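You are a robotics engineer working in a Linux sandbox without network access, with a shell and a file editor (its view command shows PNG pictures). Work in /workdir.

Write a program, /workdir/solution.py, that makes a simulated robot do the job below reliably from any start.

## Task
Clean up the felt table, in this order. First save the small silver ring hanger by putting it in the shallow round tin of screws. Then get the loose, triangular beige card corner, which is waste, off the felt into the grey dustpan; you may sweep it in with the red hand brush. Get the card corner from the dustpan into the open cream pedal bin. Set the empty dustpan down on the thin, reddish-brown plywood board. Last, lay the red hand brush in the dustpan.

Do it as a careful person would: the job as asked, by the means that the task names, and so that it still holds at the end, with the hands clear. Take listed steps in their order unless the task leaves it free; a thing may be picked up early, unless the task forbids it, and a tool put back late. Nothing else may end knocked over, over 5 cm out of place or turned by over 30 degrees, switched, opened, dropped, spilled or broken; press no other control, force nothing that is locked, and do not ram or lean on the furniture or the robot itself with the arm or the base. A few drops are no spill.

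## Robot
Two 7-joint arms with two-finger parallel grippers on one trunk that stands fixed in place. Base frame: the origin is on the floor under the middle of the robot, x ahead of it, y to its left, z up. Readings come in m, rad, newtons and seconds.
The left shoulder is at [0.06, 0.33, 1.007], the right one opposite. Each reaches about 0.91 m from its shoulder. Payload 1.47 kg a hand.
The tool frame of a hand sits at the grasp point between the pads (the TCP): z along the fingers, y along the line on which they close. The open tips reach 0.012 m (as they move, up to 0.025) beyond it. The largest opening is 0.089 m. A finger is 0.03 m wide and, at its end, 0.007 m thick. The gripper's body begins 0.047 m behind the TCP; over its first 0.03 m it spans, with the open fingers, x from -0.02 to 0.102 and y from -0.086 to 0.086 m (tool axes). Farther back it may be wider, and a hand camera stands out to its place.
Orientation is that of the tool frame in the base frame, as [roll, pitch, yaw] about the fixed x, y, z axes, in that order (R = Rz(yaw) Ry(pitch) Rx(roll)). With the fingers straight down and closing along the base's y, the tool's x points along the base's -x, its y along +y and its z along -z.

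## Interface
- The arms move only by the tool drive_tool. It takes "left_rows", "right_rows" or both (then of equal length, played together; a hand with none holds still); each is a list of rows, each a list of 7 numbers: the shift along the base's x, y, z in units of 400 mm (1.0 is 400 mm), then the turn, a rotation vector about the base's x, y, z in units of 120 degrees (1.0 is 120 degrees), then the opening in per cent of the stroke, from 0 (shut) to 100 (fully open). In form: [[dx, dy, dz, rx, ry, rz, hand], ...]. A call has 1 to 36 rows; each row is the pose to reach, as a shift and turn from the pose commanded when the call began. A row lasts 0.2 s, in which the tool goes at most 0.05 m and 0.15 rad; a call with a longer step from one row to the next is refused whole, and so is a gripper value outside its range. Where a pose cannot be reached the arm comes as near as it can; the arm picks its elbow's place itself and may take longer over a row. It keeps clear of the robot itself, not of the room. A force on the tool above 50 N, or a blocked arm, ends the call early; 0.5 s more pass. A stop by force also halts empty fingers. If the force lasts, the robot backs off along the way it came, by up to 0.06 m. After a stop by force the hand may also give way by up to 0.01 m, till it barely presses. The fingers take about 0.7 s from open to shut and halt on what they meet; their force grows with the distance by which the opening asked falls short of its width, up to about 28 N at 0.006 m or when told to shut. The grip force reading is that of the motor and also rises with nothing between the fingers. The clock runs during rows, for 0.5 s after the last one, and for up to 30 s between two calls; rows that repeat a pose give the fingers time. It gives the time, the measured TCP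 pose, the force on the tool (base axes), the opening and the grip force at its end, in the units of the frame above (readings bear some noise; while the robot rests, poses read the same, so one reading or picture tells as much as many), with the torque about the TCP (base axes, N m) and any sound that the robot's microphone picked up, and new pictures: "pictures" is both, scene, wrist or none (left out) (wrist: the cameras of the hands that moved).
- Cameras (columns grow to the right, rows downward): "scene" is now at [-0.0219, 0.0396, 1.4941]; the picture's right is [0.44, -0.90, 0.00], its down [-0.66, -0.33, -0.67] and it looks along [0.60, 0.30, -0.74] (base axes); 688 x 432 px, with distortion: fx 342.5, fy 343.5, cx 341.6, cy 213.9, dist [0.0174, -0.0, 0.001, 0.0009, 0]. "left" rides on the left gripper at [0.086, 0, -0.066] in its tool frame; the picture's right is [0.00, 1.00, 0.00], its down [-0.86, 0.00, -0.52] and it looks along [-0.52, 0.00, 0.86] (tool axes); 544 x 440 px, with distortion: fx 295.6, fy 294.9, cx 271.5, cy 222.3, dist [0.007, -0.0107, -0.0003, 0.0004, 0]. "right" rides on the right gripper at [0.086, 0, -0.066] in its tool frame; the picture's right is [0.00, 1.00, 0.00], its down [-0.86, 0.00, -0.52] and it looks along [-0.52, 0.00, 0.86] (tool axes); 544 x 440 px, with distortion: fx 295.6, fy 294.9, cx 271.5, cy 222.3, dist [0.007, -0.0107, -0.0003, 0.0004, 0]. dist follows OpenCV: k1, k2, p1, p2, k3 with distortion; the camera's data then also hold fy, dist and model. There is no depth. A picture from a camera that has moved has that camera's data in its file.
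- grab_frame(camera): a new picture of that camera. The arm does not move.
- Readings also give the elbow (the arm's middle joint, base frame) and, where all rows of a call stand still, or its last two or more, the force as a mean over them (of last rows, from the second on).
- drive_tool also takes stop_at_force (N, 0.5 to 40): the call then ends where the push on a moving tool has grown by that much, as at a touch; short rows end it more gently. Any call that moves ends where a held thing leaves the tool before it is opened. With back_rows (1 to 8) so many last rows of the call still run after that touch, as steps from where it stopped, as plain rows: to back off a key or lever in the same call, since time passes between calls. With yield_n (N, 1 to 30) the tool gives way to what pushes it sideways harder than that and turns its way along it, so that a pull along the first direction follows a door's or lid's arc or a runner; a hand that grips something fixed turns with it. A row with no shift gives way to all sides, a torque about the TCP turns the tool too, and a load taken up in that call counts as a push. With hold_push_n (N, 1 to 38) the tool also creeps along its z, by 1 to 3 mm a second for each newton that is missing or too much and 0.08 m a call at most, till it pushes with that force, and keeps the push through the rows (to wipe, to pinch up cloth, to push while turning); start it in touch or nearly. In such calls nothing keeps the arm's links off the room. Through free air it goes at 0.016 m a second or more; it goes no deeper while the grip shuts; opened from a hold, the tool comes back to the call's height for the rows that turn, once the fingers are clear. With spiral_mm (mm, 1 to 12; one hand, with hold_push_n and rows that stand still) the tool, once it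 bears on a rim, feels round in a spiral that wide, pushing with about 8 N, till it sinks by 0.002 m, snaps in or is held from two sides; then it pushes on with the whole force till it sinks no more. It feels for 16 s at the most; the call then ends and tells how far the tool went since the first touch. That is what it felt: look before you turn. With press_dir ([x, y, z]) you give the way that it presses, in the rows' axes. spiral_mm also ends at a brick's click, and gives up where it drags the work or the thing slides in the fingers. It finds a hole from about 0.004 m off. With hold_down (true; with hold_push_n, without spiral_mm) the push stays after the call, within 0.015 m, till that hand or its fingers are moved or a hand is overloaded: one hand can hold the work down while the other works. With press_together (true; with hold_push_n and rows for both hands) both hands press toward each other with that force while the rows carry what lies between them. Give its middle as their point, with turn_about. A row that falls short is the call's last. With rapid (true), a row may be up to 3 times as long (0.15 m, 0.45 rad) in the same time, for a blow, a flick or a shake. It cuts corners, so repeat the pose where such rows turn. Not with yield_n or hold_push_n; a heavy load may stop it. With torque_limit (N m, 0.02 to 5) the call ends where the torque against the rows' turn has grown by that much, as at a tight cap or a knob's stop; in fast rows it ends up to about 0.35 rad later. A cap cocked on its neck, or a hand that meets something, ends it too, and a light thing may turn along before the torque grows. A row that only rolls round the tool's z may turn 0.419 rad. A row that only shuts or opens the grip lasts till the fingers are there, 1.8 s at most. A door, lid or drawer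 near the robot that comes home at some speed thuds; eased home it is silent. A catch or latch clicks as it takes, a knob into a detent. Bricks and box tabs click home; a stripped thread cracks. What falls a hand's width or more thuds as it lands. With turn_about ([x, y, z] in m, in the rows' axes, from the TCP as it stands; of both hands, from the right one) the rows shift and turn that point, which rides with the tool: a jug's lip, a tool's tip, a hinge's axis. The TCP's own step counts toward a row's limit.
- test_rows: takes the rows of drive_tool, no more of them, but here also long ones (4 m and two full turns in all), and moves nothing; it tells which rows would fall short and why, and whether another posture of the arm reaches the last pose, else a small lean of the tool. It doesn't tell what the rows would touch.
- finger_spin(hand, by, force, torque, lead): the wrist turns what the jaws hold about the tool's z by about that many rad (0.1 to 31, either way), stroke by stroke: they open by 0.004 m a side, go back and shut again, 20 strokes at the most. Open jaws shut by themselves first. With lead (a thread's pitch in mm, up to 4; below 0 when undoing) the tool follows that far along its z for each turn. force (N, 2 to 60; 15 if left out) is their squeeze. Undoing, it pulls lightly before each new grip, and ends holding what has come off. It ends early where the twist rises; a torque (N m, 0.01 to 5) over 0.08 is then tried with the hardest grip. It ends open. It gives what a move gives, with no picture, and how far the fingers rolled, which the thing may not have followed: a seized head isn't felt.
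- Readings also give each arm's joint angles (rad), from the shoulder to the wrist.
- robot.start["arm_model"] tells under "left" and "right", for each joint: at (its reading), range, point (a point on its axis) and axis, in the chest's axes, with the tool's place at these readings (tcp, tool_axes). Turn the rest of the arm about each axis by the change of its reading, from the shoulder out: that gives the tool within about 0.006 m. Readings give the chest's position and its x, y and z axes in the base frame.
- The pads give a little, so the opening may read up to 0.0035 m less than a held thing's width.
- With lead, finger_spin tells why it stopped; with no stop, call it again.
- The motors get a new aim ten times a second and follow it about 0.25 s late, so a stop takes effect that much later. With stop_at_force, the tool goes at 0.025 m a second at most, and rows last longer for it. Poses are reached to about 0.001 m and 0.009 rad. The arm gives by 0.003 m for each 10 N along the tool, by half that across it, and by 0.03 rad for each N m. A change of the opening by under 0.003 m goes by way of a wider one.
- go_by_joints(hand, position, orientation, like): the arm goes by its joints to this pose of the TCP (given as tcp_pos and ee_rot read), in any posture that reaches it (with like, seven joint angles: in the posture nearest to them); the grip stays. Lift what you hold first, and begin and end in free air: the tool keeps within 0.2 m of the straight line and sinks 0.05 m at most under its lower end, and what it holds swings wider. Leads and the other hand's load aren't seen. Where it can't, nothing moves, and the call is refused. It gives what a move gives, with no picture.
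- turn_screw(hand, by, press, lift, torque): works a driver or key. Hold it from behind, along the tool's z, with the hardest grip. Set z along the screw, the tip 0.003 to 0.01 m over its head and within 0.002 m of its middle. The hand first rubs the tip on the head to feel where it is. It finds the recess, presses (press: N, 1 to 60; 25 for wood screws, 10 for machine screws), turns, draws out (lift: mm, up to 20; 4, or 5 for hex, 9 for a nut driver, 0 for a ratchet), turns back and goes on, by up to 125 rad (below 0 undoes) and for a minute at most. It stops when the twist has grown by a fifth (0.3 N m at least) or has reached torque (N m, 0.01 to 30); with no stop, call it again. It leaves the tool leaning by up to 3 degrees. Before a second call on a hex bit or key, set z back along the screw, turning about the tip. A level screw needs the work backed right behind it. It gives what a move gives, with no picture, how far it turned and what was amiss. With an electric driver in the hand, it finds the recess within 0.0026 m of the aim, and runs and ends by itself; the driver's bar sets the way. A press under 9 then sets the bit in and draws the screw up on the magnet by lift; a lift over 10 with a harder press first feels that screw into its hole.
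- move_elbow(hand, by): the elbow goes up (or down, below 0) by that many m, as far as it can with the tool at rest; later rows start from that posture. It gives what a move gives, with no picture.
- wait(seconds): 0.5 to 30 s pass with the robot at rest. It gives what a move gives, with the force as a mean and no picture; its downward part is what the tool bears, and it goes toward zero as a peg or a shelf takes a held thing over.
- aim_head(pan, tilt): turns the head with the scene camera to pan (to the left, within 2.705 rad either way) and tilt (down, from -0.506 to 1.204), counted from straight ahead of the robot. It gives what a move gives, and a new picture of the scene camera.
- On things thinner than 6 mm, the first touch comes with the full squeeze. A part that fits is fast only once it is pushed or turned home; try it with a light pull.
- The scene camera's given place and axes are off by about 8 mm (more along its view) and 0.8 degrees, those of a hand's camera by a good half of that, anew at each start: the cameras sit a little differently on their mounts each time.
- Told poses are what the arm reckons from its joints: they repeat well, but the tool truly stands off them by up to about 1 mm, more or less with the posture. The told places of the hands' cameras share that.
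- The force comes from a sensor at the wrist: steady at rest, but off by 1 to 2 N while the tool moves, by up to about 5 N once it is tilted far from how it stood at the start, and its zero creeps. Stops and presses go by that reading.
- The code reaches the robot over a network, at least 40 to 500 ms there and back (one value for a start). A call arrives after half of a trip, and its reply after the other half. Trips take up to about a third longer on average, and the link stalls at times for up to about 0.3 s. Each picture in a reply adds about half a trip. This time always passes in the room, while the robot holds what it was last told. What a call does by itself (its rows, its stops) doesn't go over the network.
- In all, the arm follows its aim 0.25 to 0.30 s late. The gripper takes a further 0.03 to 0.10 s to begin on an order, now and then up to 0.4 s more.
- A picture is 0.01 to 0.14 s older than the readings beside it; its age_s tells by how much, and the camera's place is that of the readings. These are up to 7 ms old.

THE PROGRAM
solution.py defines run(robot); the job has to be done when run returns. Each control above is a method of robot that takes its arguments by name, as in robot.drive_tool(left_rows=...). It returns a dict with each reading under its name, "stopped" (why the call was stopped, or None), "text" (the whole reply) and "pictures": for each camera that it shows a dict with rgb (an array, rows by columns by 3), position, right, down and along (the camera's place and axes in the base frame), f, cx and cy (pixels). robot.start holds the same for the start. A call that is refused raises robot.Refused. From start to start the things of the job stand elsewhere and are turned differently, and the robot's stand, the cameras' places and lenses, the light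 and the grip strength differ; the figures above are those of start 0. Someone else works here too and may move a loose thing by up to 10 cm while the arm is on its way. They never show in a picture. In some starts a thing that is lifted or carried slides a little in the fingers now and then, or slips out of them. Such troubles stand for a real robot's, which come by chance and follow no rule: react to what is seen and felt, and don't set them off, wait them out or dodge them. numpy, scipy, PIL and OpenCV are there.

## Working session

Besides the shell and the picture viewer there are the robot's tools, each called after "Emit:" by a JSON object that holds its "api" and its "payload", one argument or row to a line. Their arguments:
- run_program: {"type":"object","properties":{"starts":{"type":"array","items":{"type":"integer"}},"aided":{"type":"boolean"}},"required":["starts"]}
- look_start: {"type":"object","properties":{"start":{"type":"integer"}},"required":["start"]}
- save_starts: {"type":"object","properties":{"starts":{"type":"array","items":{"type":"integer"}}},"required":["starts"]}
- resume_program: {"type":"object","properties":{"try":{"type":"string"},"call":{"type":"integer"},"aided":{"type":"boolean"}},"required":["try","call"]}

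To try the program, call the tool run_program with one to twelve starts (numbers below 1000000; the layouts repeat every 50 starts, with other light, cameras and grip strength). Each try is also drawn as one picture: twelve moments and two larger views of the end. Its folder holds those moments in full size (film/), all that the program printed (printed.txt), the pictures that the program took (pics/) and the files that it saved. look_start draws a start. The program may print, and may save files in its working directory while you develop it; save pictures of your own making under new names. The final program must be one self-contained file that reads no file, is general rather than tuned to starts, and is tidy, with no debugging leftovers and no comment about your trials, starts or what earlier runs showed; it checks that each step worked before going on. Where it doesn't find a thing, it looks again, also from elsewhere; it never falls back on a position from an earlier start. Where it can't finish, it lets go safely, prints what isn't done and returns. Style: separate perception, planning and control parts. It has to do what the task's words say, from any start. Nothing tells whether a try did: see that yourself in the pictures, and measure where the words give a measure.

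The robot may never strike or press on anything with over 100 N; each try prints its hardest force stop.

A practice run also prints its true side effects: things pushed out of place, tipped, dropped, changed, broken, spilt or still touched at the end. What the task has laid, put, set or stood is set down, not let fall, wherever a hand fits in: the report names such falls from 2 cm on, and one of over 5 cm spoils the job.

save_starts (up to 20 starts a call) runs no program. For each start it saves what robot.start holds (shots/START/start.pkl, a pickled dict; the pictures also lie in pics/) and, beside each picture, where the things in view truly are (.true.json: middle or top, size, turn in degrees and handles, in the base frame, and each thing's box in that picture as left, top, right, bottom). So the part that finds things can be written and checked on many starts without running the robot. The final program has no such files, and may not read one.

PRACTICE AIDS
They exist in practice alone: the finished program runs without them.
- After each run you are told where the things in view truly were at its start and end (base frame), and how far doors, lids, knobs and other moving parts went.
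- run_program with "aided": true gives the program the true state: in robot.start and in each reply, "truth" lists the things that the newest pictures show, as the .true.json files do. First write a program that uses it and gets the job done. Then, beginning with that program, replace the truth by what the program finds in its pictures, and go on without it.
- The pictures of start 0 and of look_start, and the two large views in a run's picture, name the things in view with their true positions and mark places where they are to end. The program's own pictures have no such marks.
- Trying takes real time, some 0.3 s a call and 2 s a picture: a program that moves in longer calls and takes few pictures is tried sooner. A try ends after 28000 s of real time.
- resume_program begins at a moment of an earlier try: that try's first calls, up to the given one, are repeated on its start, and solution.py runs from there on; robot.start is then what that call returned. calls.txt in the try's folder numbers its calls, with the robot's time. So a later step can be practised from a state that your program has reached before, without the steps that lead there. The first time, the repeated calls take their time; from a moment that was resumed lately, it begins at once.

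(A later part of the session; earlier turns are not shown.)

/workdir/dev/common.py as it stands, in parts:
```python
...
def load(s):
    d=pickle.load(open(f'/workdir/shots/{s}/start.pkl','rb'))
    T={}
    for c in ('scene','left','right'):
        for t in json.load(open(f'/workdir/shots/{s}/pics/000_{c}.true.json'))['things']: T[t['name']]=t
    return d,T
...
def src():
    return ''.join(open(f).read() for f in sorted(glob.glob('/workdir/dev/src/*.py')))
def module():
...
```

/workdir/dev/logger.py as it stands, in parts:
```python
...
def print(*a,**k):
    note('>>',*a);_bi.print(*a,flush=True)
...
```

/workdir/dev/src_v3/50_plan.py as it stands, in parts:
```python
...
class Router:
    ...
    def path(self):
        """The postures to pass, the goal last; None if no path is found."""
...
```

View /tmp/ends.png

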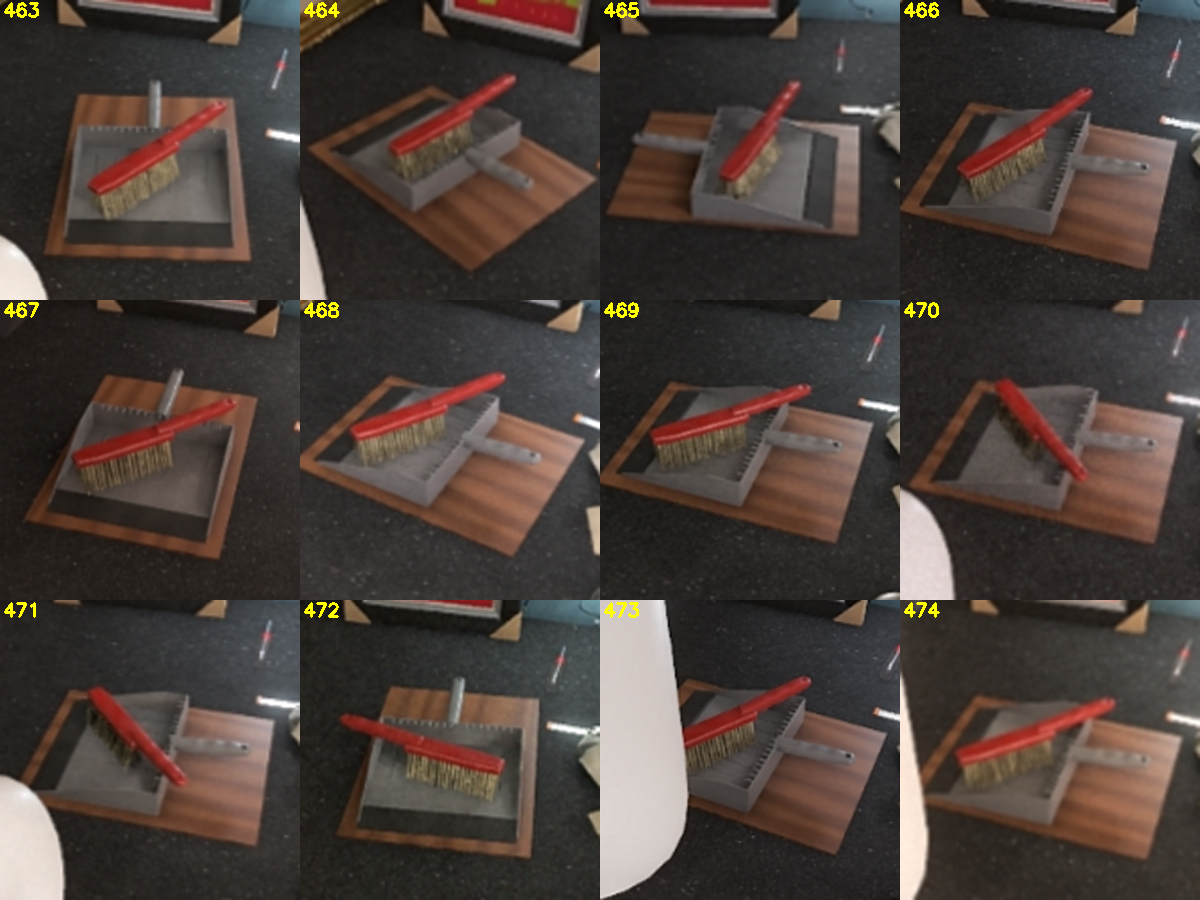

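Emit:
{"api": "run_program", "payload": {
  "starts": [475,476,477,478,479,480,481,482,483,484,485,486]
}}

```text
start 475: the program ran to its end; ended at 297 s after 151 calls; force stops 0; side effects: none; picture: runs/059_start475/film.png
truly, at the start (base frame, m): picture hanger middle [0.489, 0.28, 0.807], turned 0.0 degrees; screw tin middle [0.546, -0.163, 0.807], turned 5.0 degrees; card corner middle [0.278, -0.228, 0.813], turned 7.0 degrees; dustpan middle [0.37, 0.188, 0.832], turned -90.0 degrees; pedal bin middle [0.283, 0.531, 0.972], turned 91.0 degrees; plywood backing board middle [0.7, 0.25, 0.802], turned -90.0 degrees; hand brush middle [0.682, 0.583, 0.839], turned 137.0 degrees; pedal bin lid middle [0.135, 0.529, 1.274], turned to 94.0 degrees (shut 0.0, open 94.0)
truly, at the end (base frame, m): picture hanger middle [0.551, -0.158, 0.813], turned 34.0 degrees; screw tin middle [0.546, -0.163, 0.807], turned 5.0 degrees; dustpan middle [0.696, 0.25, 0.836], turned 91.0 degrees; pedal bin middle [0.283, 0.531, 0.972], turned 91.0 degrees; plywood backing board middle [0.7, 0.25, 0.802], turned -90.0 degrees; hand brush middle [0.715, 0.267, 0.846], turned 136.0 degrees; pedal bin lid middle [0.135, 0.529, 1.274], turned to 94.0 degrees (shut 0.0, open 94.0); pedal middle [0.433, 0.533, 0.839], turned to -0.0 degrees (shut 0.0, open 6.0)
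truly, parts that move: pedal bin lid turns from 0 (shut) to 94 (open) degrees: 94 at the start, 94 to 94 on the way, 94 at the end; pedal turns from 0 (shut) to 6 (open) degrees: -0 at the start, -0 to -0 on the way, -0 at the end; stapler base turns from 170 (shut) to 0 (open) degrees: 0.2 at the start, 0.2 to 0.2 on the way, 0.2 at the end; stapler handle turns from 0 (shut) to 8 (open) degrees: -0 at the start, -0 to -0 on the way, -0 at the end
The table is cleaned up.

start 476: the program ran to its end; ended at 244 s after 139 calls; force stops 0; side effects: none; picture: runs/059_start476/film.png
truly, at the start (base frame, m): picture hanger middle [0.489, 0.38, 0.807], turned 0.0 degrees; screw tin middle [0.482, -0.033, 0.807], turned -19.0 degrees; card corner middle [0.382, -0.156, 0.813], turned -48.0 degrees; dustpan middle [0.37, 0.288, 0.832], turned -90.0 degrees; pedal bin middle [0.387, 0.668, 0.972], turned -102.0 degrees; plywood backing board middle [0.788, 0.427, 0.802], turned -12.0 degrees; hand brush middle [0.766, 0.733, 0.839], turned -23.0 degrees
truly, at the end (base frame, m): picture hanger middle [0.49, -0.033, 0.813], turned -31.0 degrees; screw tin middle [0.482, -0.033, 0.807], turned -19.0 degrees; dustpan middle [0.785, 0.424, 0.836], turned 168.0 degrees; pedal bin middle [0.387, 0.668, 0.972], turned -102.0 degrees; plywood backing board middle [0.788, 0.427, 0.802], turned -12.0 degrees; hand brush middle [0.779, 0.459, 0.846], turned -132.0 degrees; pedal bin lid middle [0.532, 0.637, 1.274], turned to 94.0 degrees (shut 0.0, open 94.0); pedal middle [0.24, 0.699, 0.839], turned to -0.0 degrees (shut 0.0, open 6.0)
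truly, parts that move: stapler base turns from 170 (shut) to 0 (open) degrees: 0.2 at the start, 0.2 to 0.2 on the way, 0.2 at the end; stapler handle turns from 0 (shut) to 8 (open) degrees: -0 at the start, -0 to -0 on the way, -0 at the end; pedal turns from 0 (shut) to 6 (open) degrees: -0 at the start, -0 to -0 on the way, -0 at the end; pedal bin lid turns from 0 (shut) to 94 (open) degrees: 94 at the start, 94 to 94 on the way, 94 at the end
The table is cleaned up.

start 477: the program ran to its end; ended at 253 s after 139 calls; force stops 0; side effects: none; picture: runs/059_start477/film.png
truly, at the start (base frame, m): picture hanger middle [0.489, 0.48, 0.807], turned 0.0 degrees; screw tin middle [0.479, 0.075, 0.807], turned -117.0 degrees; card corner middle [0.214, -0.147, 0.813], turned -161.0 degrees; dustpan middle [0.37, 0.388, 0.832], turned -90.0 degrees; pedal bin middle [0.371, 0.769, 0.972], turned 106.0 degrees; plywood backing board middle [0.7, 0.45, 0.802], turned -90.0 degrees; hand brush middle [0.692, 0.837, 0.839], turned -24.0 degrees
truly, at the end (base frame, m): picture hanger middle [0.485, 0.074, 0.813], turned -57.0 degrees; screw tin middle [0.479, 0.075, 0.807], turned -117.0 degrees; dustpan middle [0.702, 0.45, 0.836], turned 90.0 degrees; pedal bin middle [0.371, 0.769, 0.972], turned 106.0 degrees; plywood backing board middle [0.7, 0.45, 0.802], turned -90.0 degrees; hand brush middle [0.672, 0.504, 0.847], turned 29.0 degrees; pedal bin lid middle [0.229, 0.727, 1.274], turned to 94.0 degrees (shut 0.0, open 94.0)
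truly, parts that move: stapler handle turns from 0 (shut) to 8 (open) degrees: -0 at the start, -0 to -0 on the way, -0 at the end; stapler base turns from 170 (shut) to 0 (open) degrees: 0.2 at the start, 0.2 to 0.2 on the way, 0.2 at the end; pedal turns from 0 (shut) to 6 (open) degrees: -0 at the start, -0 to -0 on the way, -0 at the end; pedal bin lid turns from 0 (shut) to 94 (open) degrees: 94 at the start, 94 to 94 on the way, 94 at the end
Trying again: the dustpan is not where it was.
The table is cleaned up.

start 478: the program ran to its end; ended at 296 s after 135 calls; force stops 0; side effects: none; picture: runs/059_start478/film.png
truly, at the start (base frame, m): picture hanger middle [0.489, 0.33, 0.807], turned 0.0 degrees; screw tin middle [0.501, -0.107, 0.807], turned -8.0 degrees; card corner middle [0.233, 0.012, 0.813], turned -104.0 degrees; dustpan middle [0.37, 0.238, 0.832], turned -90.0 degrees; pedal bin middle [0.333, 0.618, 0.972], turned 83.0 degrees; plywood backing board middle [0.719, 0.311, 0.802], turned -79.0 degrees; hand brush middle [0.674, 0.587, 0.839], turned 172.0 degrees; pedal bin lid middle [0.186, 0.637, 1.274], turned to 94.0 degrees (shut 0.0, open 94.0)
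truly, at the end (base frame, m): picture hanger middle [0.504, -0.105, 0.811], turned -66.0 degrees; screw tin middle [0.501, -0.107, 0.807], turned -8.0 degrees; dustpan middle [0.714, 0.312, 0.836], turned 102.0 degrees; pedal bin middle [0.333, 0.618, 0.972], turned 83.0 degrees; plywood backing board middle [0.719, 0.311, 0.802], turned -79.0 degrees; hand brush middle [0.691, 0.324, 0.846], turned 58.0 degrees; pedal bin lid middle [0.186, 0.637, 1.274], turned to 94.0 degrees (shut 0.0, open 94.0)
truly, parts that move: pedal bin lid turns from 0 (shut) to 94 (open) degrees: 94 at the start, 94 to 94 on the way, 94 at the end; pedal turns from 0 (shut) to 6 (open) degrees: -0 at the start, -0 to -0 on the way, -0 at the end; stapler base turns from 170 (shut) to 0 (open) degrees: 0.2 at the start, 0.2 to 0.2 on the way, 0.2 at the end; stapler handle turns from 0 (shut) to 8 (open) degrees: -0 at the start, -0 to -0 on the way, -0 at the end
The table is cleaned up.

start 479: the program ran to its end; ended at 250 s after 137 calls; force stops 0; side effects: none; picture: runs/059_start479/film.png
truly, at the start (base frame, m): picture hanger middle [0.489, 0.28, 0.807], turned 0.0 degrees; screw tin middle [0.465, -0.076, 0.807], turned 53.0 degrees; card corner middle [0.336, -0.224, 0.813], turned -113.0 degrees; dustpan middle [0.37, 0.188, 0.832], turned -90.0 degrees; pedal bin middle [0.364, 0.584, 0.972], turned -86.0 degrees; plywood backing board middle [0.7, 0.25, 0.802], turned -90.0 degrees; hand brush middle [0.662, 0.588, 0.839], turned -45.0 degrees
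truly, at the end (base frame, m): picture hanger middle [0.462, -0.072, 0.811], turned 0.0 degrees; screw tin middle [0.465, -0.076, 0.807], turned 53.0 degrees; dustpan middle [0.696, 0.252, 0.836], turned 92.0 degrees; pedal bin middle [0.364, 0.584, 0.972], turned -86.0 degrees; plywood backing board middle [0.7, 0.25, 0.802], turned -90.0 degrees; hand brush middle [0.665, 0.269, 0.846], turned 47.0 degrees; pedal bin lid middle [0.512, 0.595, 1.274], turned to 94.0 degrees (shut 0.0, open 94.0); pedal middle [0.214, 0.573, 0.839], turned to -0.0 degrees (shut 0.0, open 6.0)
truly, parts that move: pedal turns from 0 (shut) to 6 (open) degrees: -0 at the start, -0 to -0 on the way, -0 at the end; stapler base turns from 170 (shut) to 0 (open) degrees: 0.2 at the start, 0.2 to 0.2 on the way, 0.2 at the end; stapler handle turns from 0 (shut) to 8 (open) degrees: -0 at the start, -0 to -0 on the way, -0 at the end; pedal bin lid turns from 0 (shut) to 94 (open) degrees: 94 at the start, 94 to 94 on the way, 94 at the end
The table is cleaned up.

start 480: the program ran to its end; ended at 283 s after 144 calls; force stops 0; side effects: none; picture: runs/059_start480/film.png
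truly, at the start (base frame, m): picture hanger middle [0.489, 0.33, 0.807], turned 0.0 degrees; screw tin middle [0.562, -0.019, 0.807], turned -79.0 degrees; card corner middle [0.229, -0.015, 0.813], turned -177.0 degrees; dustpan middle [0.37, 0.238, 0.832], turned -90.0 degrees; pedal bin middle [0.283, 0.604, 0.972], turned -100.0 degrees; plywood backing board middle [0.774, 0.342, 0.802], turned -180.0 degrees; hand brush middle [0.628, 0.549, 0.839], turned 3.0 degrees; pedal bin lid middle [0.429, 0.579, 1.274], turned to 94.0 degrees (shut 0.0, open 94.0)
truly, at the end (base frame, m): picture hanger middle [0.571, -0.021, 0.813], turned -53.0 degrees; screw tin middle [0.562, -0.019, 0.807], turned -79.0 degrees; dustpan middle [0.771, 0.34, 0.836], turned -180.0 degrees; pedal bin middle [0.283, 0.604, 0.972], turned -100.0 degrees; plywood backing board middle [0.774, 0.342, 0.802], turned -180.0 degrees; hand brush middle [0.754, 0.323, 0.846], turned 135.0 degrees; pedal bin lid middle [0.429, 0.579, 1.274], turned to 94.0 degrees (shut 0.0, open 94.0); pedal middle [0.135, 0.629, 0.839], turned to -0.0 degrees (shut 0.0, open 6.0)
truly, parts that move: pedal bin lid turns from 0 (shut) to 94 (open) degrees: 94 at the start, 94 to 94 on the way, 94 at the end; stapler base turns from 170 (shut) to 0 (open) degrees: 0.2 at the start, 0.2 to 0.2 on the way, 0.2 at the end; stapler handle turns from 0 (shut) to 8 (open) degrees: -0 at the start, -0 to -0 on the way, -0 at the end; pedal turns from 0 (shut) to 6 (open) degrees: -0 at the start, -0 to -0 on the way, -0 at the end
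The table is cleaned up.

start 481: the program ran to its end; ended at 278 s after 179 calls; force stops 0; side effects: none; picture: runs/059_start481/film.png
truly, at the start (base frame, m): picture hanger middle [0.489, 0.38, 0.807], turned 0.0 degrees; screw tin middle [0.562, -0.032, 0.807], turned -23.0 degrees; card corner middle [0.248, -0.146, 0.813], turned 100.0 degrees; dustpan middle [0.37, 0.287, 0.832], turned -90.0 degrees; pedal bin middle [0.34, 0.61, 0.972], turned 0.0 degrees; plywood backing board middle [0.875, 0.459, 0.802], turned -3.0 degrees
truly, at the end (base frame, m): picture hanger middle [0.567, -0.028, 0.811], turned -64.0 degrees; screw tin middle [0.562, -0.032, 0.807], turned -23.0 degrees; dustpan middle [0.877, 0.457, 0.836], turned 177.0 degrees; pedal bin middle [0.34, 0.61, 0.972], turned 0.0 degrees; plywood backing board middle [0.875, 0.459, 0.802], turned -3.0 degrees
truly, parts that move: pedal turns from 0 (shut) to 6 (open) degrees: -0 at the start, -0 to -0 on the way, -0 at the end; stapler base turns from 170 (shut) to 0 (open) degrees: 0.1 at the start, 0.1 to 0.1 on the way, 0.1 at the end; stapler handle turns from 0 (shut) to 8 (open) degrees: -0 at the start, -0 to -0 on the way, -0 at the end; pedal bin lid turns from 0 (shut) to 94 (open) degrees: 94 at the start, 94 to 94 on the way, 94 at the end; cardboard flap turns from 150 (shut) to 0 (open) degrees: -0 at the start, -0 to -0 on the way, -0 at the end
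Stopping: the brush is not to be found.
Not done: lay the brush in the dustpan.

start 482: the program ran to its end; ended at 263 s after 140 calls; force stops 0; side effects: none; picture: runs/059_start482/film.png
truly, at the start (base frame, m): picture hanger middle [0.489, 0.28, 0.807], turned 0.0 degrees; screw tin middle [0.538, -0.153, 0.807], turned -5.0 degrees; card corner middle [0.42, -0.038, 0.813], turned -28.0 degrees; dustpan middle [0.37, 0.188, 0.832], turned -90.0 degrees; pedal bin middle [0.3, 0.507, 0.972], turned -2.0 degrees; plywood backing board middle [0.764, 0.288, 0.802], turned 78.0 degrees; hand brush middle [0.908, 0.598, 0.839], turned 160.0 degrees; pedal bin lid middle [0.304, 0.655, 1.274], turned to 94.0 degrees (shut 0.0, open 94.0)
truly, at the end (base frame, m): picture hanger middle [0.537, -0.144, 0.813], turned 69.0 degrees; screw tin middle [0.538, -0.153, 0.807], turned -5.0 degrees; dustpan middle [0.76, 0.291, 0.836], turned 80.0 degrees; pedal bin middle [0.3, 0.507, 0.972], turned -2.0 degrees; plywood backing board middle [0.764, 0.288, 0.802], turned 78.0 degrees; hand brush middle [0.8, 0.307, 0.846], turned 124.0 degrees; pedal bin lid middle [0.304, 0.655, 1.274], turned to 94.0 degrees (shut 0.0, open 94.0)
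truly, parts that move: pedal bin lid turns from 0 (shut) to 94 (open) degrees: 94 at the start, 94 to 94 on the way, 94 at the end; pedal turns from 0 (shut) to 6 (open) degrees: -0 at the start, -0 to -0 on the way, -0 at the end; stapler base turns from 170 (shut) to 0 (open) degrees: 0.2 at the start, 0.2 to 0.2 on the way, 0.2 at the end; stapler handle turns from 0 (shut) to 8 (open) degrees: -0 at the start, -0 to -0 on the way, -0 at the end
The table is cleaned up.

start 483: the program ran to its end; ended at 272 s after 144 calls; force stops 0; side effects: none; picture: runs/059_start483/film.png
truly, at the start (base frame, m): picture hanger middle [0.489, 0.38, 0.807], turned 0.0 degrees; screw tin middle [0.484, 0.007, 0.807], turned 22.0 degrees; card corner middle [0.403, -0.223, 0.813], turned 44.0 degrees; dustpan middle [0.37, 0.288, 0.832], turned -90.0 degrees; pedal bin middle [0.311, 0.668, 0.972], turned -26.0 degrees; plywood backing board middle [0.7, 0.35, 0.802], turned -90.0 degrees; hand brush middle [0.804, 0.658, 0.839], turned -23.0 degrees
truly, at the end (base frame, m): picture hanger middle [0.487, 0.01, 0.811], turned -25.0 degrees; screw tin middle [0.484, 0.007, 0.807], turned 22.0 degrees; dustpan middle [0.697, 0.347, 0.836], turned 90.0 degrees; pedal bin middle [0.311, 0.668, 0.972], turned -26.0 degrees; plywood backing board middle [0.7, 0.35, 0.802], turned -90.0 degrees; hand brush middle [0.684, 0.364, 0.846], turned 45.0 degrees; pedal bin lid middle [0.376, 0.801, 1.274], turned to 94.0 degrees (shut 0.0, open 94.0)
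truly, parts that move: pedal turns from 0 (shut) to 6 (open) degrees: -0 at the start, -0 to -0 on the way, -0 at the end; stapler base turns from 170 (shut) to 0 (open) degrees: 0.2 at the start, 0.2 to 0.2 on the way, 0.2 at the end; stapler handle turns from 0 (shut) to 8 (open) degrees: -0 at the start, -0 to -0 on the way, -0 at the end; pedal bin lid turns from 0 (shut) to 94 (open) degrees: 94 at the start, 94 to 94 on the way, 94 at the end
The table is cleaned up.

start 484: the program ran to its end; ended at 273 s after 158 calls; force stops 0; side effects: none; picture: runs/059_start484/film.png
truly, at the start (base frame, m): picture hanger middle [0.489, 0.23, 0.807], turned 0.0 degrees; screw tin middle [0.568, -0.129, 0.807], turned -1.0 degrees; card corner middle [0.271, -0.335, 0.813], turned -100.0 degrees; dustpan middle [0.37, 0.138, 0.832], turned -90.0 degrees; pedal bin middle [0.33, 0.537, 0.972], turned -100.0 degrees; plywood backing board middle [0.768, 0.22, 0.802], turned -11.0 degrees; hand brush middle [0.748, 0.519, 0.839], turned -6.0 degrees; pedal bin lid middle [0.476, 0.51, 1.274], turned to 94.0 degrees (shut 0.0, open 94.0)
truly, at the end (base frame, m): picture hanger middle [0.571, -0.129, 0.813], turned -11.0 degrees; screw tin middle [0.568, -0.129, 0.807], turned -1.0 degrees; dustpan middle [0.766, 0.221, 0.836], turned 170.0 degrees; pedal bin middle [0.33, 0.537, 0.972], turned -100.0 degrees; plywood backing board middle [0.768, 0.22, 0.802], turned -11.0 degrees; hand brush middle [0.725, 0.277, 0.847], turned -86.0 degrees; pedal bin lid middle [0.476, 0.51, 1.274], turned to 94.0 degrees (shut 0.0, open 94.0); pedal middle [0.182, 0.564, 0.839], turned to -0.0 degrees (shut 0.0, open 6.0)
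truly, parts that move: pedal bin lid turns from 0 (shut) to 94 (open) degrees: 94 at the start, 94 to 94 on the way, 94 at the end; pedal turns from 0 (shut) to 6 (open) degrees: -0 at the start, -0 to -0 on the way, -0 at the end; stapler handle turns from 0 (shut) to 8 (open) degrees: -0 at the start, -0 to -0 on the way, -0 at the end; stapler base turns from 170 (shut) to 0 (open) degrees: 0.2 at the start, 0.2 to 0.2 on the way, 0.2 at the end
The table is cleaned up.

start 485: the program ran to its end; ended at 260 s after 135 calls; force stops 0; side effects: none; picture: runs/059_start485/film.png
truly, at the start (base frame, m): picture hanger middle [0.489, 0.38, 0.807], turned 0.0 degrees; screw tin middle [0.562, 0.139, 0.807], turned 17.0 degrees; card corner middle [0.434, -0.118, 0.813], turned -95.0 degrees; dustpan middle [0.37, 0.288, 0.832], turned -90.0 degrees; pedal bin middle [0.387, 0.656, 0.972], turned 31.0 degrees; plywood backing board middle [0.872, 0.393, 0.802], turned -2.0 degrees; hand brush middle [0.87, 0.688, 0.839], turned -68.0 degrees
truly, at the end (base frame, m): picture hanger middle [0.563, 0.141, 0.811], turned -32.0 degrees; screw tin middle [0.562, 0.139, 0.807], turned 17.0 degrees; dustpan middle [0.867, 0.395, 0.836], turned 179.0 degrees; pedal bin middle [0.387, 0.656, 0.972], turned 31.0 degrees; plywood backing board middle [0.872, 0.393, 0.802], turned -2.0 degrees; hand brush middle [0.766, 0.37, 0.826], turned 64.0 degrees; pedal bin lid middle [0.311, 0.783, 1.274], turned to 94.0 degrees (shut 0.0, open 94.0)
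truly, parts that move: pedal turns from 0 (shut) to 6 (open) degrees: -0 at the start, -0 to -0 on the way, -0 at the end; stapler base turns from 170 (shut) to 0 (open) degrees: 0.2 at the start, 0.2 to 0.2 on the way, 0.2 at the end; stapler handle turns from 0 (shut) to 8 (open) degrees: -0 at the start, -0 to -0 on the way, -0 at the end; pedal bin lid turns from 0 (shut) to 94 (open) degrees: 94 at the start, 94 to 94 on the way, 94 at the end
The table is cleaned up.

start 486: the program ran to its end; ended at 329 s after 174 calls; force stops 0; side effects: none; picture: runs/059_start486/film.png
truly, at the start (base frame, m): picture hanger middle [0.489, 0.28, 0.807], turned 0.0 degrees; screw tin middle [0.528, -0.104, 0.807], turned 122.0 degrees; card corner middle [0.281, -0.294, 0.813], turned -170.0 degrees; dustpan middle [0.37, 0.188, 0.832], turned -90.0 degrees; pedal bin middle [0.337, 0.59, 0.972], turned 8.0 degrees; plywood backing board middle [0.7, 0.25, 0.802], turned -90.0 degrees; hand brush middle [0.705, 0.605, 0.839], turned -2.0 degrees
truly, at the end (base frame, m): picture hanger middle [0.531, -0.102, 0.811], turned -24.0 degrees; screw tin middle [0.528, -0.104, 0.807], turned 121.0 degrees; dustpan middle [0.695, 0.25, 0.836], turned 91.0 degrees; pedal bin middle [0.337, 0.59, 0.972], turned 8.0 degrees; plywood backing board middle [0.7, 0.25, 0.802], turned -90.0 degrees; hand brush middle [0.682, 0.27, 0.846], turned 45.0 degrees; pedal bin lid middle [0.316, 0.736, 1.274], turned to 94.0 degrees (shut 0.0, open 94.0)
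truly, parts that move: pedal turns from 0 (shut) to 6 (open) degrees: -0 at the start, -0 to -0 on the way, -0 at the end; stapler base turns from 170 (shut) to 0 (open) degrees: 0.2 at the start, 0.2 to 0.2 on the way, 0.2 at the end; stapler handle turns from 0 (shut) to 8 (open) degrees: -0 at the start, -0 to -0 on the way, -0 at the end; pedal bin lid turns from 0 (shut) to 94 (open) degrees: 94 at the start, 94 to 94 on the way, 94 at the end
Trying again: the way down is not free.
Trying again: the way down is not free.
The table is cleaned up.
```

```bash
cd /workdir/dev; python3 - <<'E'
import sys,glob; sys.path.insert(0,'/workdir/dev')
from common import *
_,T=load(31);print(T.get('hand brush'))
fs=sorted(glob.glob('/workdir/runs/059_start481/pics/*.png'));print([f.split('/')[-1] for f in fs])
sel=fs[-20:];tiles=[]
for f in sel:
    im=cv2.resize(cv2.imread(f),(400,300));tiles.append(cv2.putText(im,f.split('/')[-1],(3,16),0,.6,(0,255,255),2))
cv2.imwrite('/tmp/s481.png',np.vstack([np.hstack(tiles[i:i+4]) for i in range(0,20,4)]))
E
ls /workdir/runs | grep -E "start(31|81|131|181|231|281|331|381|431)$"; grep -n "not to be found" -r src; grep -n "def " src/*.py | grep -i -E "brush|search|survey|seek|find|look"
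```

```text
None
['000_left.png', '000_right.png', '000_scene.png', '001_scene.png', '002_scene.png', '003_scene.png', '013_scene.png', '018_left.png', '021_left.png', '028_left.png', '031_left.png', '036_left.png', '045_left.png', '048_left.png', '055_left.png', '058_left.png', '063_left.png', '073_left.png', '076_left.png', '084_left.png', '087_left.png', '091_left.png', '103_left.png', '106_left.png', '116_left.png', '118_left.png', '119_scene.png', '123_left.png', '124_left.png', '125_scene.png', '132_left.png', '137_left.png', '141_left.png', '146_left.png', '149_left.png', '154_left.png', '159_left.png', '170_right.png', '175_right.png', '179_right.png', '184_right.png', '191_right.png', '202_left.png', '206_left.png']
023_start31
029_start81
035_start131
037_start231
src/70_job.py:129:            raise Trouble(f"the {name} is not to be found")
src/20_things.py:120:def brush_parts(head, bristles):
src/35_fit.py:343:def find_frame(views, things, front):
src/40_eyes.py:123:    def find(self, name, views):
src/40_eyes.py:131:    def find_all(self, views):
src/55_goals.py:61:def brush_places(shape):
src/55_goals.py:83:def brush_goals_in_pan(pan, shape):
src/70_job.py:49:    def survey(self):
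src/70_job.py:98:    def search(self, name):
src/70_job.py:162:    def look_round(self, point):
src/70_job.py:221:    def brush_is_out_of_reach(self):
src/70_job.py:231:    def look_at_bin(self):
```

View /tmp/s481.png

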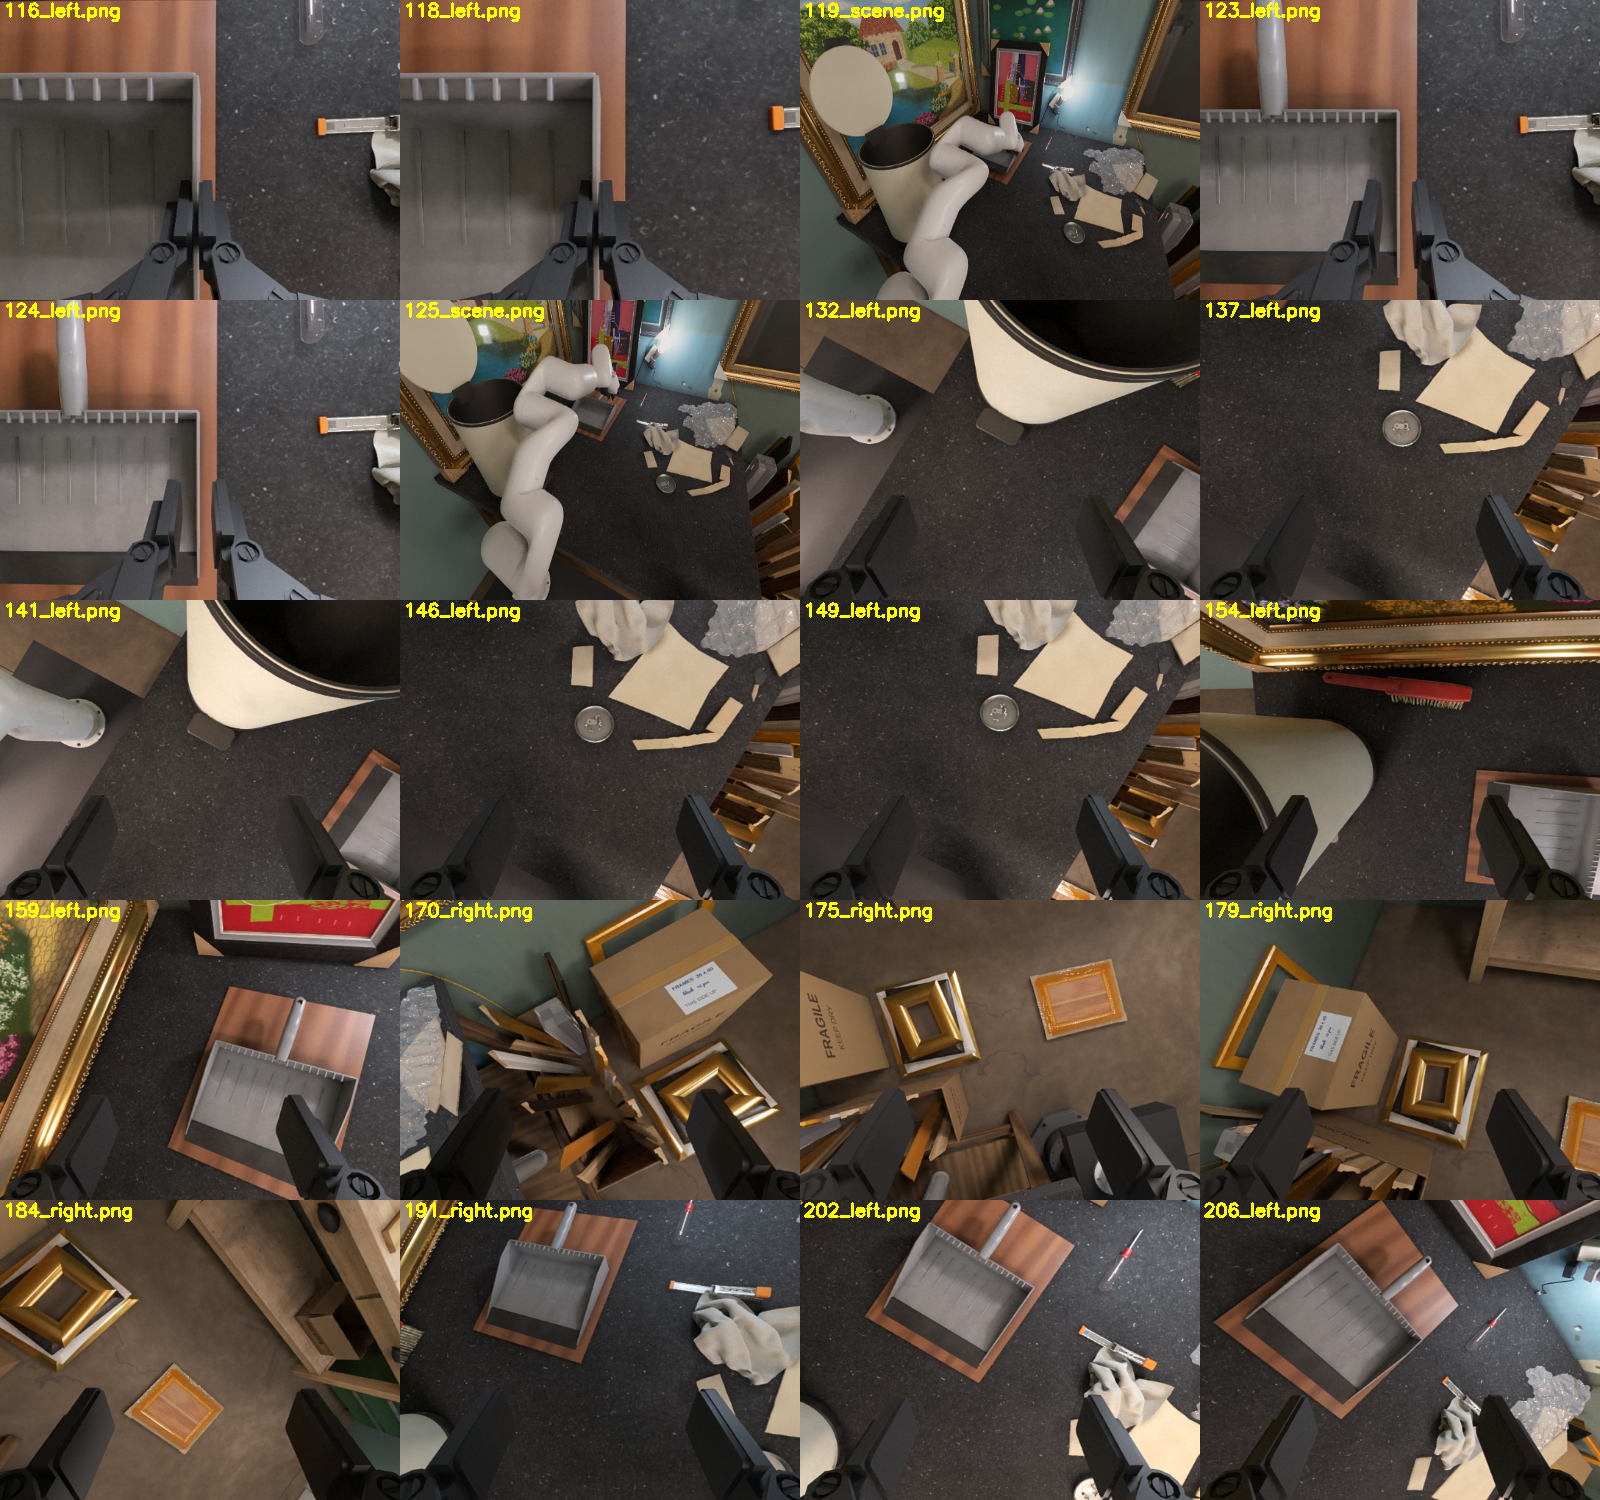

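```bash
cd /workdir/dev; sed -n 45,220p src/70_job.py; sed -n 95,175p src/40_eyes.py; grep -n -i "brush" src/30*.py src/35_fit.py src/40_eyes.py | head -40; cat common.py
```

```text
        self.taken_from, self.mishaps = {}, 0
        self.bin_home, self.slides, self.overhang = None, 0, self.NEAT_OVERHANG
        self.stowed, self.set_down = set(), set()

    def survey(self):
        """Find the things with the head; the arm that hides the bin's lid is then swung aside for it."""
        eyes = self.eyes
        views = eyes.start_views()
        for angle in (-0.45, 0.2, 0.85):
            views.append(eyes.from_head(0.6 * heading(angle) + TABLE * UP))
        eyes.find_all(views)
        place = eyes.whereabouts("bin")[0]
        with suppress(Mishap):
            self.handler.use("left" if place[1] > 0 else "right")
            self.handler.rest(self.arms.hand, SWUNG_ACROSS)
        eyes.find_all(views + [eyes.from_head(place + BIN_HEIGHT * UP)])
        if "bin" not in eyes.things:
            raise Trouble("the bin is not in sight")
        eyes.lid_seen = True

    def may_be_stowed(self, name):
        if name not in VESSEL or name not in self.taken_from:
            return False
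        middle, reach = self.eyes.whereabouts(name)
        return norm(self.eyes.things[VESSEL[name]].pose.p - middle) < reach

    def views_of(self, name):
        """Ever new pictures of where a thing may be, the likeliest places first."""
        eyes, cells = self.eyes, self.eyes.CELLS.points(TABLE)
        middle, reach = eyes.whereabouts(name)
        radius = STANCES[name][0].radius
        if self.arms.hand:
            yield eyes.from_hand(self.arms.hand)
        yield eyes.from_head(middle)
        if self.arms.load and self.arms.load.shape.radius > 0.1:
            self.park()
        if self.may_be_stowed(name):
            vessel = eyes.things[VESSEL[name]]
            yield self.handler.view_from_above(vessel.pose.p + 0.02 * UP, 0.2 + vessel.shape.highs[0, 2])
        unseen = eyes.table_cells() & (norm(cells - middle) < reach - radius)
        for _ in range(2 if name in self.set_down and self.may_be_stowed(name) else self.LOOKS):
            if not unseen.any():
                return
            blind = unseen & eyes.blind_spots()
            likely = cells[blind if blind.any() else unseen]
            nearest = likely[norm(likely - middle).argmin()]
            spot = likely[norm(likely - nearest) < 0.14].mean(0)
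            unseen &= norm(cells - nearest) > 0.06
            view = self.handler.view_from_above(spot, np.clip(12 * radius, 0.26, 0.48))
            if view:
                yield view
                unseen &= ~eyes.shows(view, 25 * radius, eyes.others(name))

    def search(self, name):
        """Look for a thing about its last place; True if it is seen there or in its vessel."""
        views = []
        for view in filter(None, self.views_of(name)):
            views = views[-1:] + [view]
            self.eyes.review([view], but=name)
            if name in VESSEL and name not in self.taken_from:
                self.locate("dustpan")
            inside = self.may_be_stowed(name) and self.eyes.sees_inside(VESSEL[name], view)
            if not (inside and name in self.set_down) and self.eyes.find(name, views):
                return True
            if inside:
                self.stow(name)
                return True
        return False

    def stow(self, name):
        self.stowed.add(name)
        del self.eyes.things[name]

    def locate(self, name):
        """Make sure where a thing is. One let go in its vessel and not seen outside counts as inside."""
        if name in self.stowed or self.eyes.knows(name) or name in self.eyes.things and self.search(name):
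            return
        if name in self.set_down and self.may_be_stowed(name):
            self.stow(name)
            return
        if self.make_room(name, 0.06) and self.search(name):
            return
        self.eyes.doubted[name] = self.eyes.ANYWHERE
        if not self.search(name):
            raise Trouble(f"the {name} is not to be found")

    def stands(self, step):
        """Whether the result of a step stands, as far as is known."""
        things, name = self.eyes.things, step.name
        if name in self.stowed or not step.touch or not {name, step.target} <= things.keys():
            return name in self.stowed
        return name in self.set_down | {"card"} and lies_on(things[name], things[step.target], self.overhang)

    def inspect(self, step):
        """Make sure of the places of a step's things; a result that seems undone gets a close look."""
        for looked in (False, True):
            self.locate(step.name)
            if step.name not in self.stowed:
                self.locate(step.target)
            if looked or step.name in VESSEL or step.name not in self.set_down or self.stands(step):
                return
            self.look_round(middle_of(self.eyes.things[step.name]))

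    def next_step(self):
        for step in STEPS:
            if not self.arms.load:
                self.inspect(step)
            if not self.stands(step):
                return step
        return None

    def bare_felt(self):
        return self.eyes.bare & self.eyes.table_cells(self.HAND_ROOM)

    def spots_for(self, near, shape):
        return goals_on_felt(shape, self.eyes.CELLS, self.bare_felt(), near)

    def look_round(self, point):
        """See from well above whether anything near a point has moved."""
        view = self.handler.view_from_above(point, 0.45)
        if view:
            self.eyes.review([view])

    def make_room(self, name, gap):
        """Move the dustpan aside if it is within a gap of a small thing on the felt; True if that is done."""
        thing, pan = self.eyes.things.get(name), self.eyes.things.get("dustpan")
        if self.arms.load or not (name in VESSEL and thing and pan) or thing.pose.p[2] > TABLE:
            return False
        if gap_to(pan.pose, middle_of(thing)) > gap:
            return False
        cells = self.eyes.CELLS
        vacated = PAN.distance(pan.pose.local(cells.points(TABLE + 0.03))) < 0.04
        spots = goals_clear_of(pan.pose, middle_of(thing), cells, self.bare_felt() | vacated)
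        plan = self.handler.planner().transfer(pan, lambda shape: spots)
        if plan:
            self.take(plan)
            self.handler.put([plan.goal], 3)
            self.locate("dustpan")
        return bool(plan)

    def take(self, plan):
        name = plan.shape.name
        if name in VESSEL:
            self.set_down.discard(name)
        self.handler.take(plan)
        self.set_down.discard(name)
        self.taken_from[name] = self.eyes.things[name]

    def park(self):
        """Set the load down where it was taken or, if that is a tight place, rather on bare felt."""
        held = self.arms.carried()[0]
        before = self.taken_from[held.shape.name]
        roomy = self.eyes.table_cells(1.5 * self.HAND_ROOM)[self.eyes.CELLS.index(middle_of(before))]
        goals = [Goal(before.pose, -1.0 if roomy else 2.0)] * (before.shape is held.shape)
        self.handler.put(by_cost(goals + self.spots_for(middle_of(held), held.shape)), 3)

    def fetch(self, step):
        """Pick up the thing of a step; where no one grasp will do, first move it to a better place."""
        thing, planner = self.eyes.things[step.name], self.handler.planner()
        goals = partial(step.goals, self.eyes.things[step.target])
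        spots = partial(self.spots_for, middle_of(thing))
        plan = planner.transfer(thing, goals)
        cost = plan.cost if plan else 3 * self.RELAY_ABOVE
        relay = cost > self.RELAY_ABOVE and step.target != "bin" and planner.relay(thing, goals, spots, cost)
        if not (relay or plan) and (self.make_room(step.name, 0.08) or self.make_do(step)):
            return
        try:
            if not (relay or plan):
                raise NoHold(f"no hand can take the {step.name} to the {step.target}")
            self.take(relay or plan)
        except NoHold:
            self.look_round(middle_of(thing))
            raise
        if relay:
            self.handler.put([relay.goal], 3)

        """Whether a sighting is good enough to be taken for the thing."""
        shape, known = sighting.thing.shape, self.things.get(sighting.thing.shape.name)
        in_place = (known and norm(middle_of(sighting.thing) - middle_of(known)) < 0.015 + 0.1 * shape.radius
                    and abs(wrap(sighting.thing.pose.yaw - known.pose.yaw)) * shape.radius < 0.07)
        return (np.array(sighting[2:]) >= LEAST[shape.name] - LENIENCY * bool(in_place)).all()

    def is_mirage(self, sighting, views):
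        """Whether a thing seen from afar lies where a close look has already found nothing."""
        thing = sighting.thing
        return not any(view.close for view in views) and any(
            name == thing.shape.name and norm(place - middle_of(thing)) < 0.02 for name, place in self.missed)

    def sightings(self, name, views):
        """The fits of a thing, on any of its sides, to the likeliest places where it may be."""
        known, others = self.things.get(name), self.others(name)
        middle, reach = self.whereabouts(name)
        bounds = np.maximum(middle[:2] - reach, TABLE_GRID[0]), np.minimum(middle[:2] + reach, TABLE_GRID[1])
        for shape in STANCES[name] if known else STANCES[name][:1]:
            backdrops = self.backdrops(Thing(shape, known.pose if known else Pose.flat(0, 0, 0)), views)
            anchor = known.pose if known and known.shape is shape else None
            starts = list(rough_places(shape, backdrops, others, bounds, 4 if reach > 0.5 else 2))
            for start in starts + [known] * bool(anchor):
                sighting = fit(start, backdrops, others, anchor)
                if (sighting and self.counts(sighting) and not self.is_mirage(sighting, views)
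                        and norm((middle_of(sighting.thing) - middle)[:2]) < reach - 0.8 * shape.radius):
                    as_known = anchor and (name in self.doubted or norm(anchor.turn_to(sighting.thing.pose)) < 0.6)
                    yield sighting._replace(score=sighting.score * (1.0 if as_known else 0.88))

    def find(self, name, views):
        """Look for a thing in some pictures; True if it is found."""
        best = max(self.sightings(name, views), key=lambda sighting: sighting.score, default=None)
        if best:
            self.things[name] = best.thing
            self.doubted.pop(name, None)
        return bool(best)

    def find_all(self, views):
        """Map the table anew, the larger things first."""
        self.things, self.front, self.walls = {}, None, []
        for name in ("bin", "dustpan", "board", "card", "tin", "brush", "hanger"):
            self.find(name, views)
        self.map_room(views)

    def review(self, views, but=None):
        """Catch up with any thing that the pictures show to have moved."""
        for name, thing in self.others(but).items():
            good = [view for view in views if shows_well(view, thing)]
            if not good or self.share_seen(name, good) < max(0.6, LEAST[name][2]):
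                continue
            sighting = self.knows(name) and fit(thing, self.backdrops(thing, good), self.others(name), thing.pose)
            if sighting and (np.array(sighting[2:]) >= LEAST[name]).all():
                self.things[name] = sighting.thing
            elif not (sighting and self.counts(sighting)) and not self.find(name, views):
                self.doubted.setdefault(name, self.NUDGE)
        self.map_room(views)

    def belies(self, backdrop, thing):
        """Whether a picture in which a thing was not found shows that it has left its place."""
        name, share = thing.shape.name, share_in_sight(backdrop, thing)
        if share < max(0.3, LEAST[name][2] - 0.1):
            return False
        part = share < 0.5 and fit(thing, [backdrop], self.others(name), thing.pose)
        return not (part and part.fill > 0.55 and norm(middle_of(part.thing) - middle_of(thing)) < 0.015)

    def check(self, hand, name):
        """Measure a thing again from close by; False if it should be in sight but is not found."""
        thing, views = self.things[name], [self.from_hand(hand)]
        found = self.find(name, views)
        if not found and thing.shape.radius > 0.2:
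            views.append(self.from_head(middle_of(thing)))
            found = self.find(name, views[1:])
        if not found and any(self.belies(backdrop, thing) for backdrop in self.backdrops(thing, views)):
            self.doubted.setdefault(name, self.NUDGE)
            self.missed += [(name, middle_of(thing))] * (name == "hanger")
        self.review(views, but=name)
        return self.knows(name)

    def sees_inside(self, vessel, view):
        """Whether a picture shows the hanger in the tin, or the card in the bin."""
        thing = self.things[vessel]
        if vessel == "tin":
src/35_fit.py:268:    best = scores.max(0) * (reach < (1.1 if shape.name in ("brush", "board") else 0.93))
src/40_eyes.py:9:         "tin": (.73, .78, .70), "brush": (.62, .45, .45), "hanger": (.62, .88, .80)}
src/40_eyes.py:134:        for name in ("bin", "dustpan", "board", "card", "tin", "brush", "hanger"):
import pickle,json,glob,os
import numpy as np
def load(s):
    d=pickle.load(open(f'/workdir/shots/{s}/start.pkl','rb'))
    T={}
    for c in ('scene','left','right'):
        for t in json.load(open(f'/workdir/shots/{s}/pics/000_{c}.true.json'))['things']: T[t['name']]=t
    return d,T
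def starts(): return sorted(int(os.path.basename(p)) for p in glob.glob('/workdir/shots/*'))
import cv2
def proj(p,X):
    X=np.asarray(X,float);d=X-p['position'];z=d@p['along'];x=d@p['right']/z;y=d@p['down']/z;k=p['dist'];r2=x*x+y*y;f=1+k[0]*r2+k[1]*r2*r2
    u=p['f']*(x*f+2*k[2]*x*y+k[3]*(r2+2*x*x))+p['cx'];v=p['fy']*(y*f+k[2]*(r2+2*y*y)+2*k[3]*x*y)+p['cy']
    bad=(z<0.02)|(r2>2.5)
    return np.stack([np.where(bad,-99,u),np.where(bad,-99,v)],-1)
def ray(p,uv):
    K=np.array([[p['f'],0,p['cx']],[0,p['fy'],p['cy']],[0,0,1]]);n=cv2.undistortPoints(np.array(uv,float).reshape(-1,1,2),K,np.array(p['dist'],float)).reshape(-1,2)
    return n[:,:1]*p['right']+n[:,1:]*p['down']+p['along']
def onz(p,uv,z):
    r=ray(p,uv);return p['position']+r*((z-p['position'][2])/r[:,2])[:,None]
def tri(obs):
    A=np.zeros((3,3));b=np.zeros(3)
    for p,uv in obs:
        r=ray(p,[uv])[0];r/=np.linalg.norm(r);M=np.eye(3)-np.outer(r,r);A+=M;b+=M@p['position']
    X=np.linalg.solve(A,b);return X,[float(np.linalg.norm(proj(p,X)-uv).round(1)) for p,uv in obs]
def ortho(p,x0,x1,y0,y1,res,z=0.8,grid=0.1):
    xs=np.arange(x1,x0,-res);ys=np.arange(y1,y0,-res);X=np.stack(np.broadcast_arrays(xs[:,None],ys[None],z),-1);uv=proj(p,X).astype(np.float32)
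    im=cv2.remap(p['rgb'],uv[...,0],uv[...,1],cv2.INTER_LINEAR)
    if grid:
        for x in np.arange(np.ceil(x0/grid)*grid,x1,grid):
            r=int(round((x1-x)/res));im[max(r,0):r+1,::3]=(0,255,255);cv2.putText(im,'%.2f'%x,(0,r),0,0.35,(255,255,0))
        for y in np.arange(np.ceil(y0/grid)*grid,y1,grid):
            c=int(round((y1-y)/res));im[::3,max(c,0):c+1]=(0,255,255);cv2.putText(im,'%.2f'%y,(c,10),0,0.35,(255,255,0))
    return im
def loadpic(f):
    p=json.load(open(f[:-4]+'.json'));p={k:(np.array(v) if isinstance(v,list) else v) for k,v in p.items()};p['rgb']=cv2.imread(f)[...,::-1].copy();return p
def src():
    return ''.join(open(f).read() for f in sorted(glob.glob('/workdir/dev/src/*.py')))
def module():
    import types,sys
    open('/tmp/sol_mod.py','w').write(src());m=types.ModuleType('sol');exec(compile(src(),'/tmp/sol_mod.py','exec'),m.__dict__);return m
def balls_of(S,r):
    C=[];R=[]
    if 'left_joint angles' not in r:
        c,p=list(r['pictures'].items())[0]
        if c=='scene': return np.zeros((0,3)),np.zeros(0)
        tool=S.Pose(p['position'],np.stack([p['right'],p['down'],p['along']],1))@S.HAND_CAMERA.inverse();b=S.hand_balls(0.089)
        return tool.place(b[:,:3]),b[:,3]*1.1+0.003
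    for h in S.HANDS:
        c,rr,_=S.arm_balls(h,np.array(r[h+'_joint angles']),S.hand_balls(r[h+'_gripper_width']));C.append(c);R.append(rr)
    return np.vstack(C),np.concatenate(R)*1.1
NAMES={'picture hanger':'hanger','screw tin':'tin','card corner':'card','dustpan':'dustpan','pedal bin':'bin','plywood backing board':'board','hand brush':'brush'}
def truth_things(S,T):
    out={}
    for k,n in NAMES.items():
        if k in T:
            t=T[k];yaw=np.radians(t['yaw']+(135 if n=='card' else 0))
            out[n]=S.Thing(S.STANCES[n][0],S.Pose.flat(*t['centre'][:2],yaw))
    return out
def truth_wall(S,things):
    pan=things['dustpan'].pose;n=-pan.R[:,0];n=n*np.cos(0.13)-S.UP*np.sin(0.13)
    foot=pan.place((-(0.85-0.288),0,0));return [S.Wall(n,foot@n)]
OLD_SURVEY='''
def _survey(self):
    eyes = self.eyes
    views = eyes.start_views()
    for angle in (0.85, 0.2, -0.45):
        views.append(eyes.from_head(0.6 * heading(angle) + TABLE * UP))
    eyes.find("bin", views)
    views.append(eyes.from_head(middle_of(eyes.things["bin"])))
    eyes.doubted["bin"] = eyes.ANYWHERE
    eyes.lid_seen=True
    for name in LEAST:
        eyes.find(name, views)
    eyes.map_room(views)
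Job.survey=_survey
'''
_src=src
def src(): return _src()+(OLD_SURVEY if os.environ.get('OLD') else '')
```

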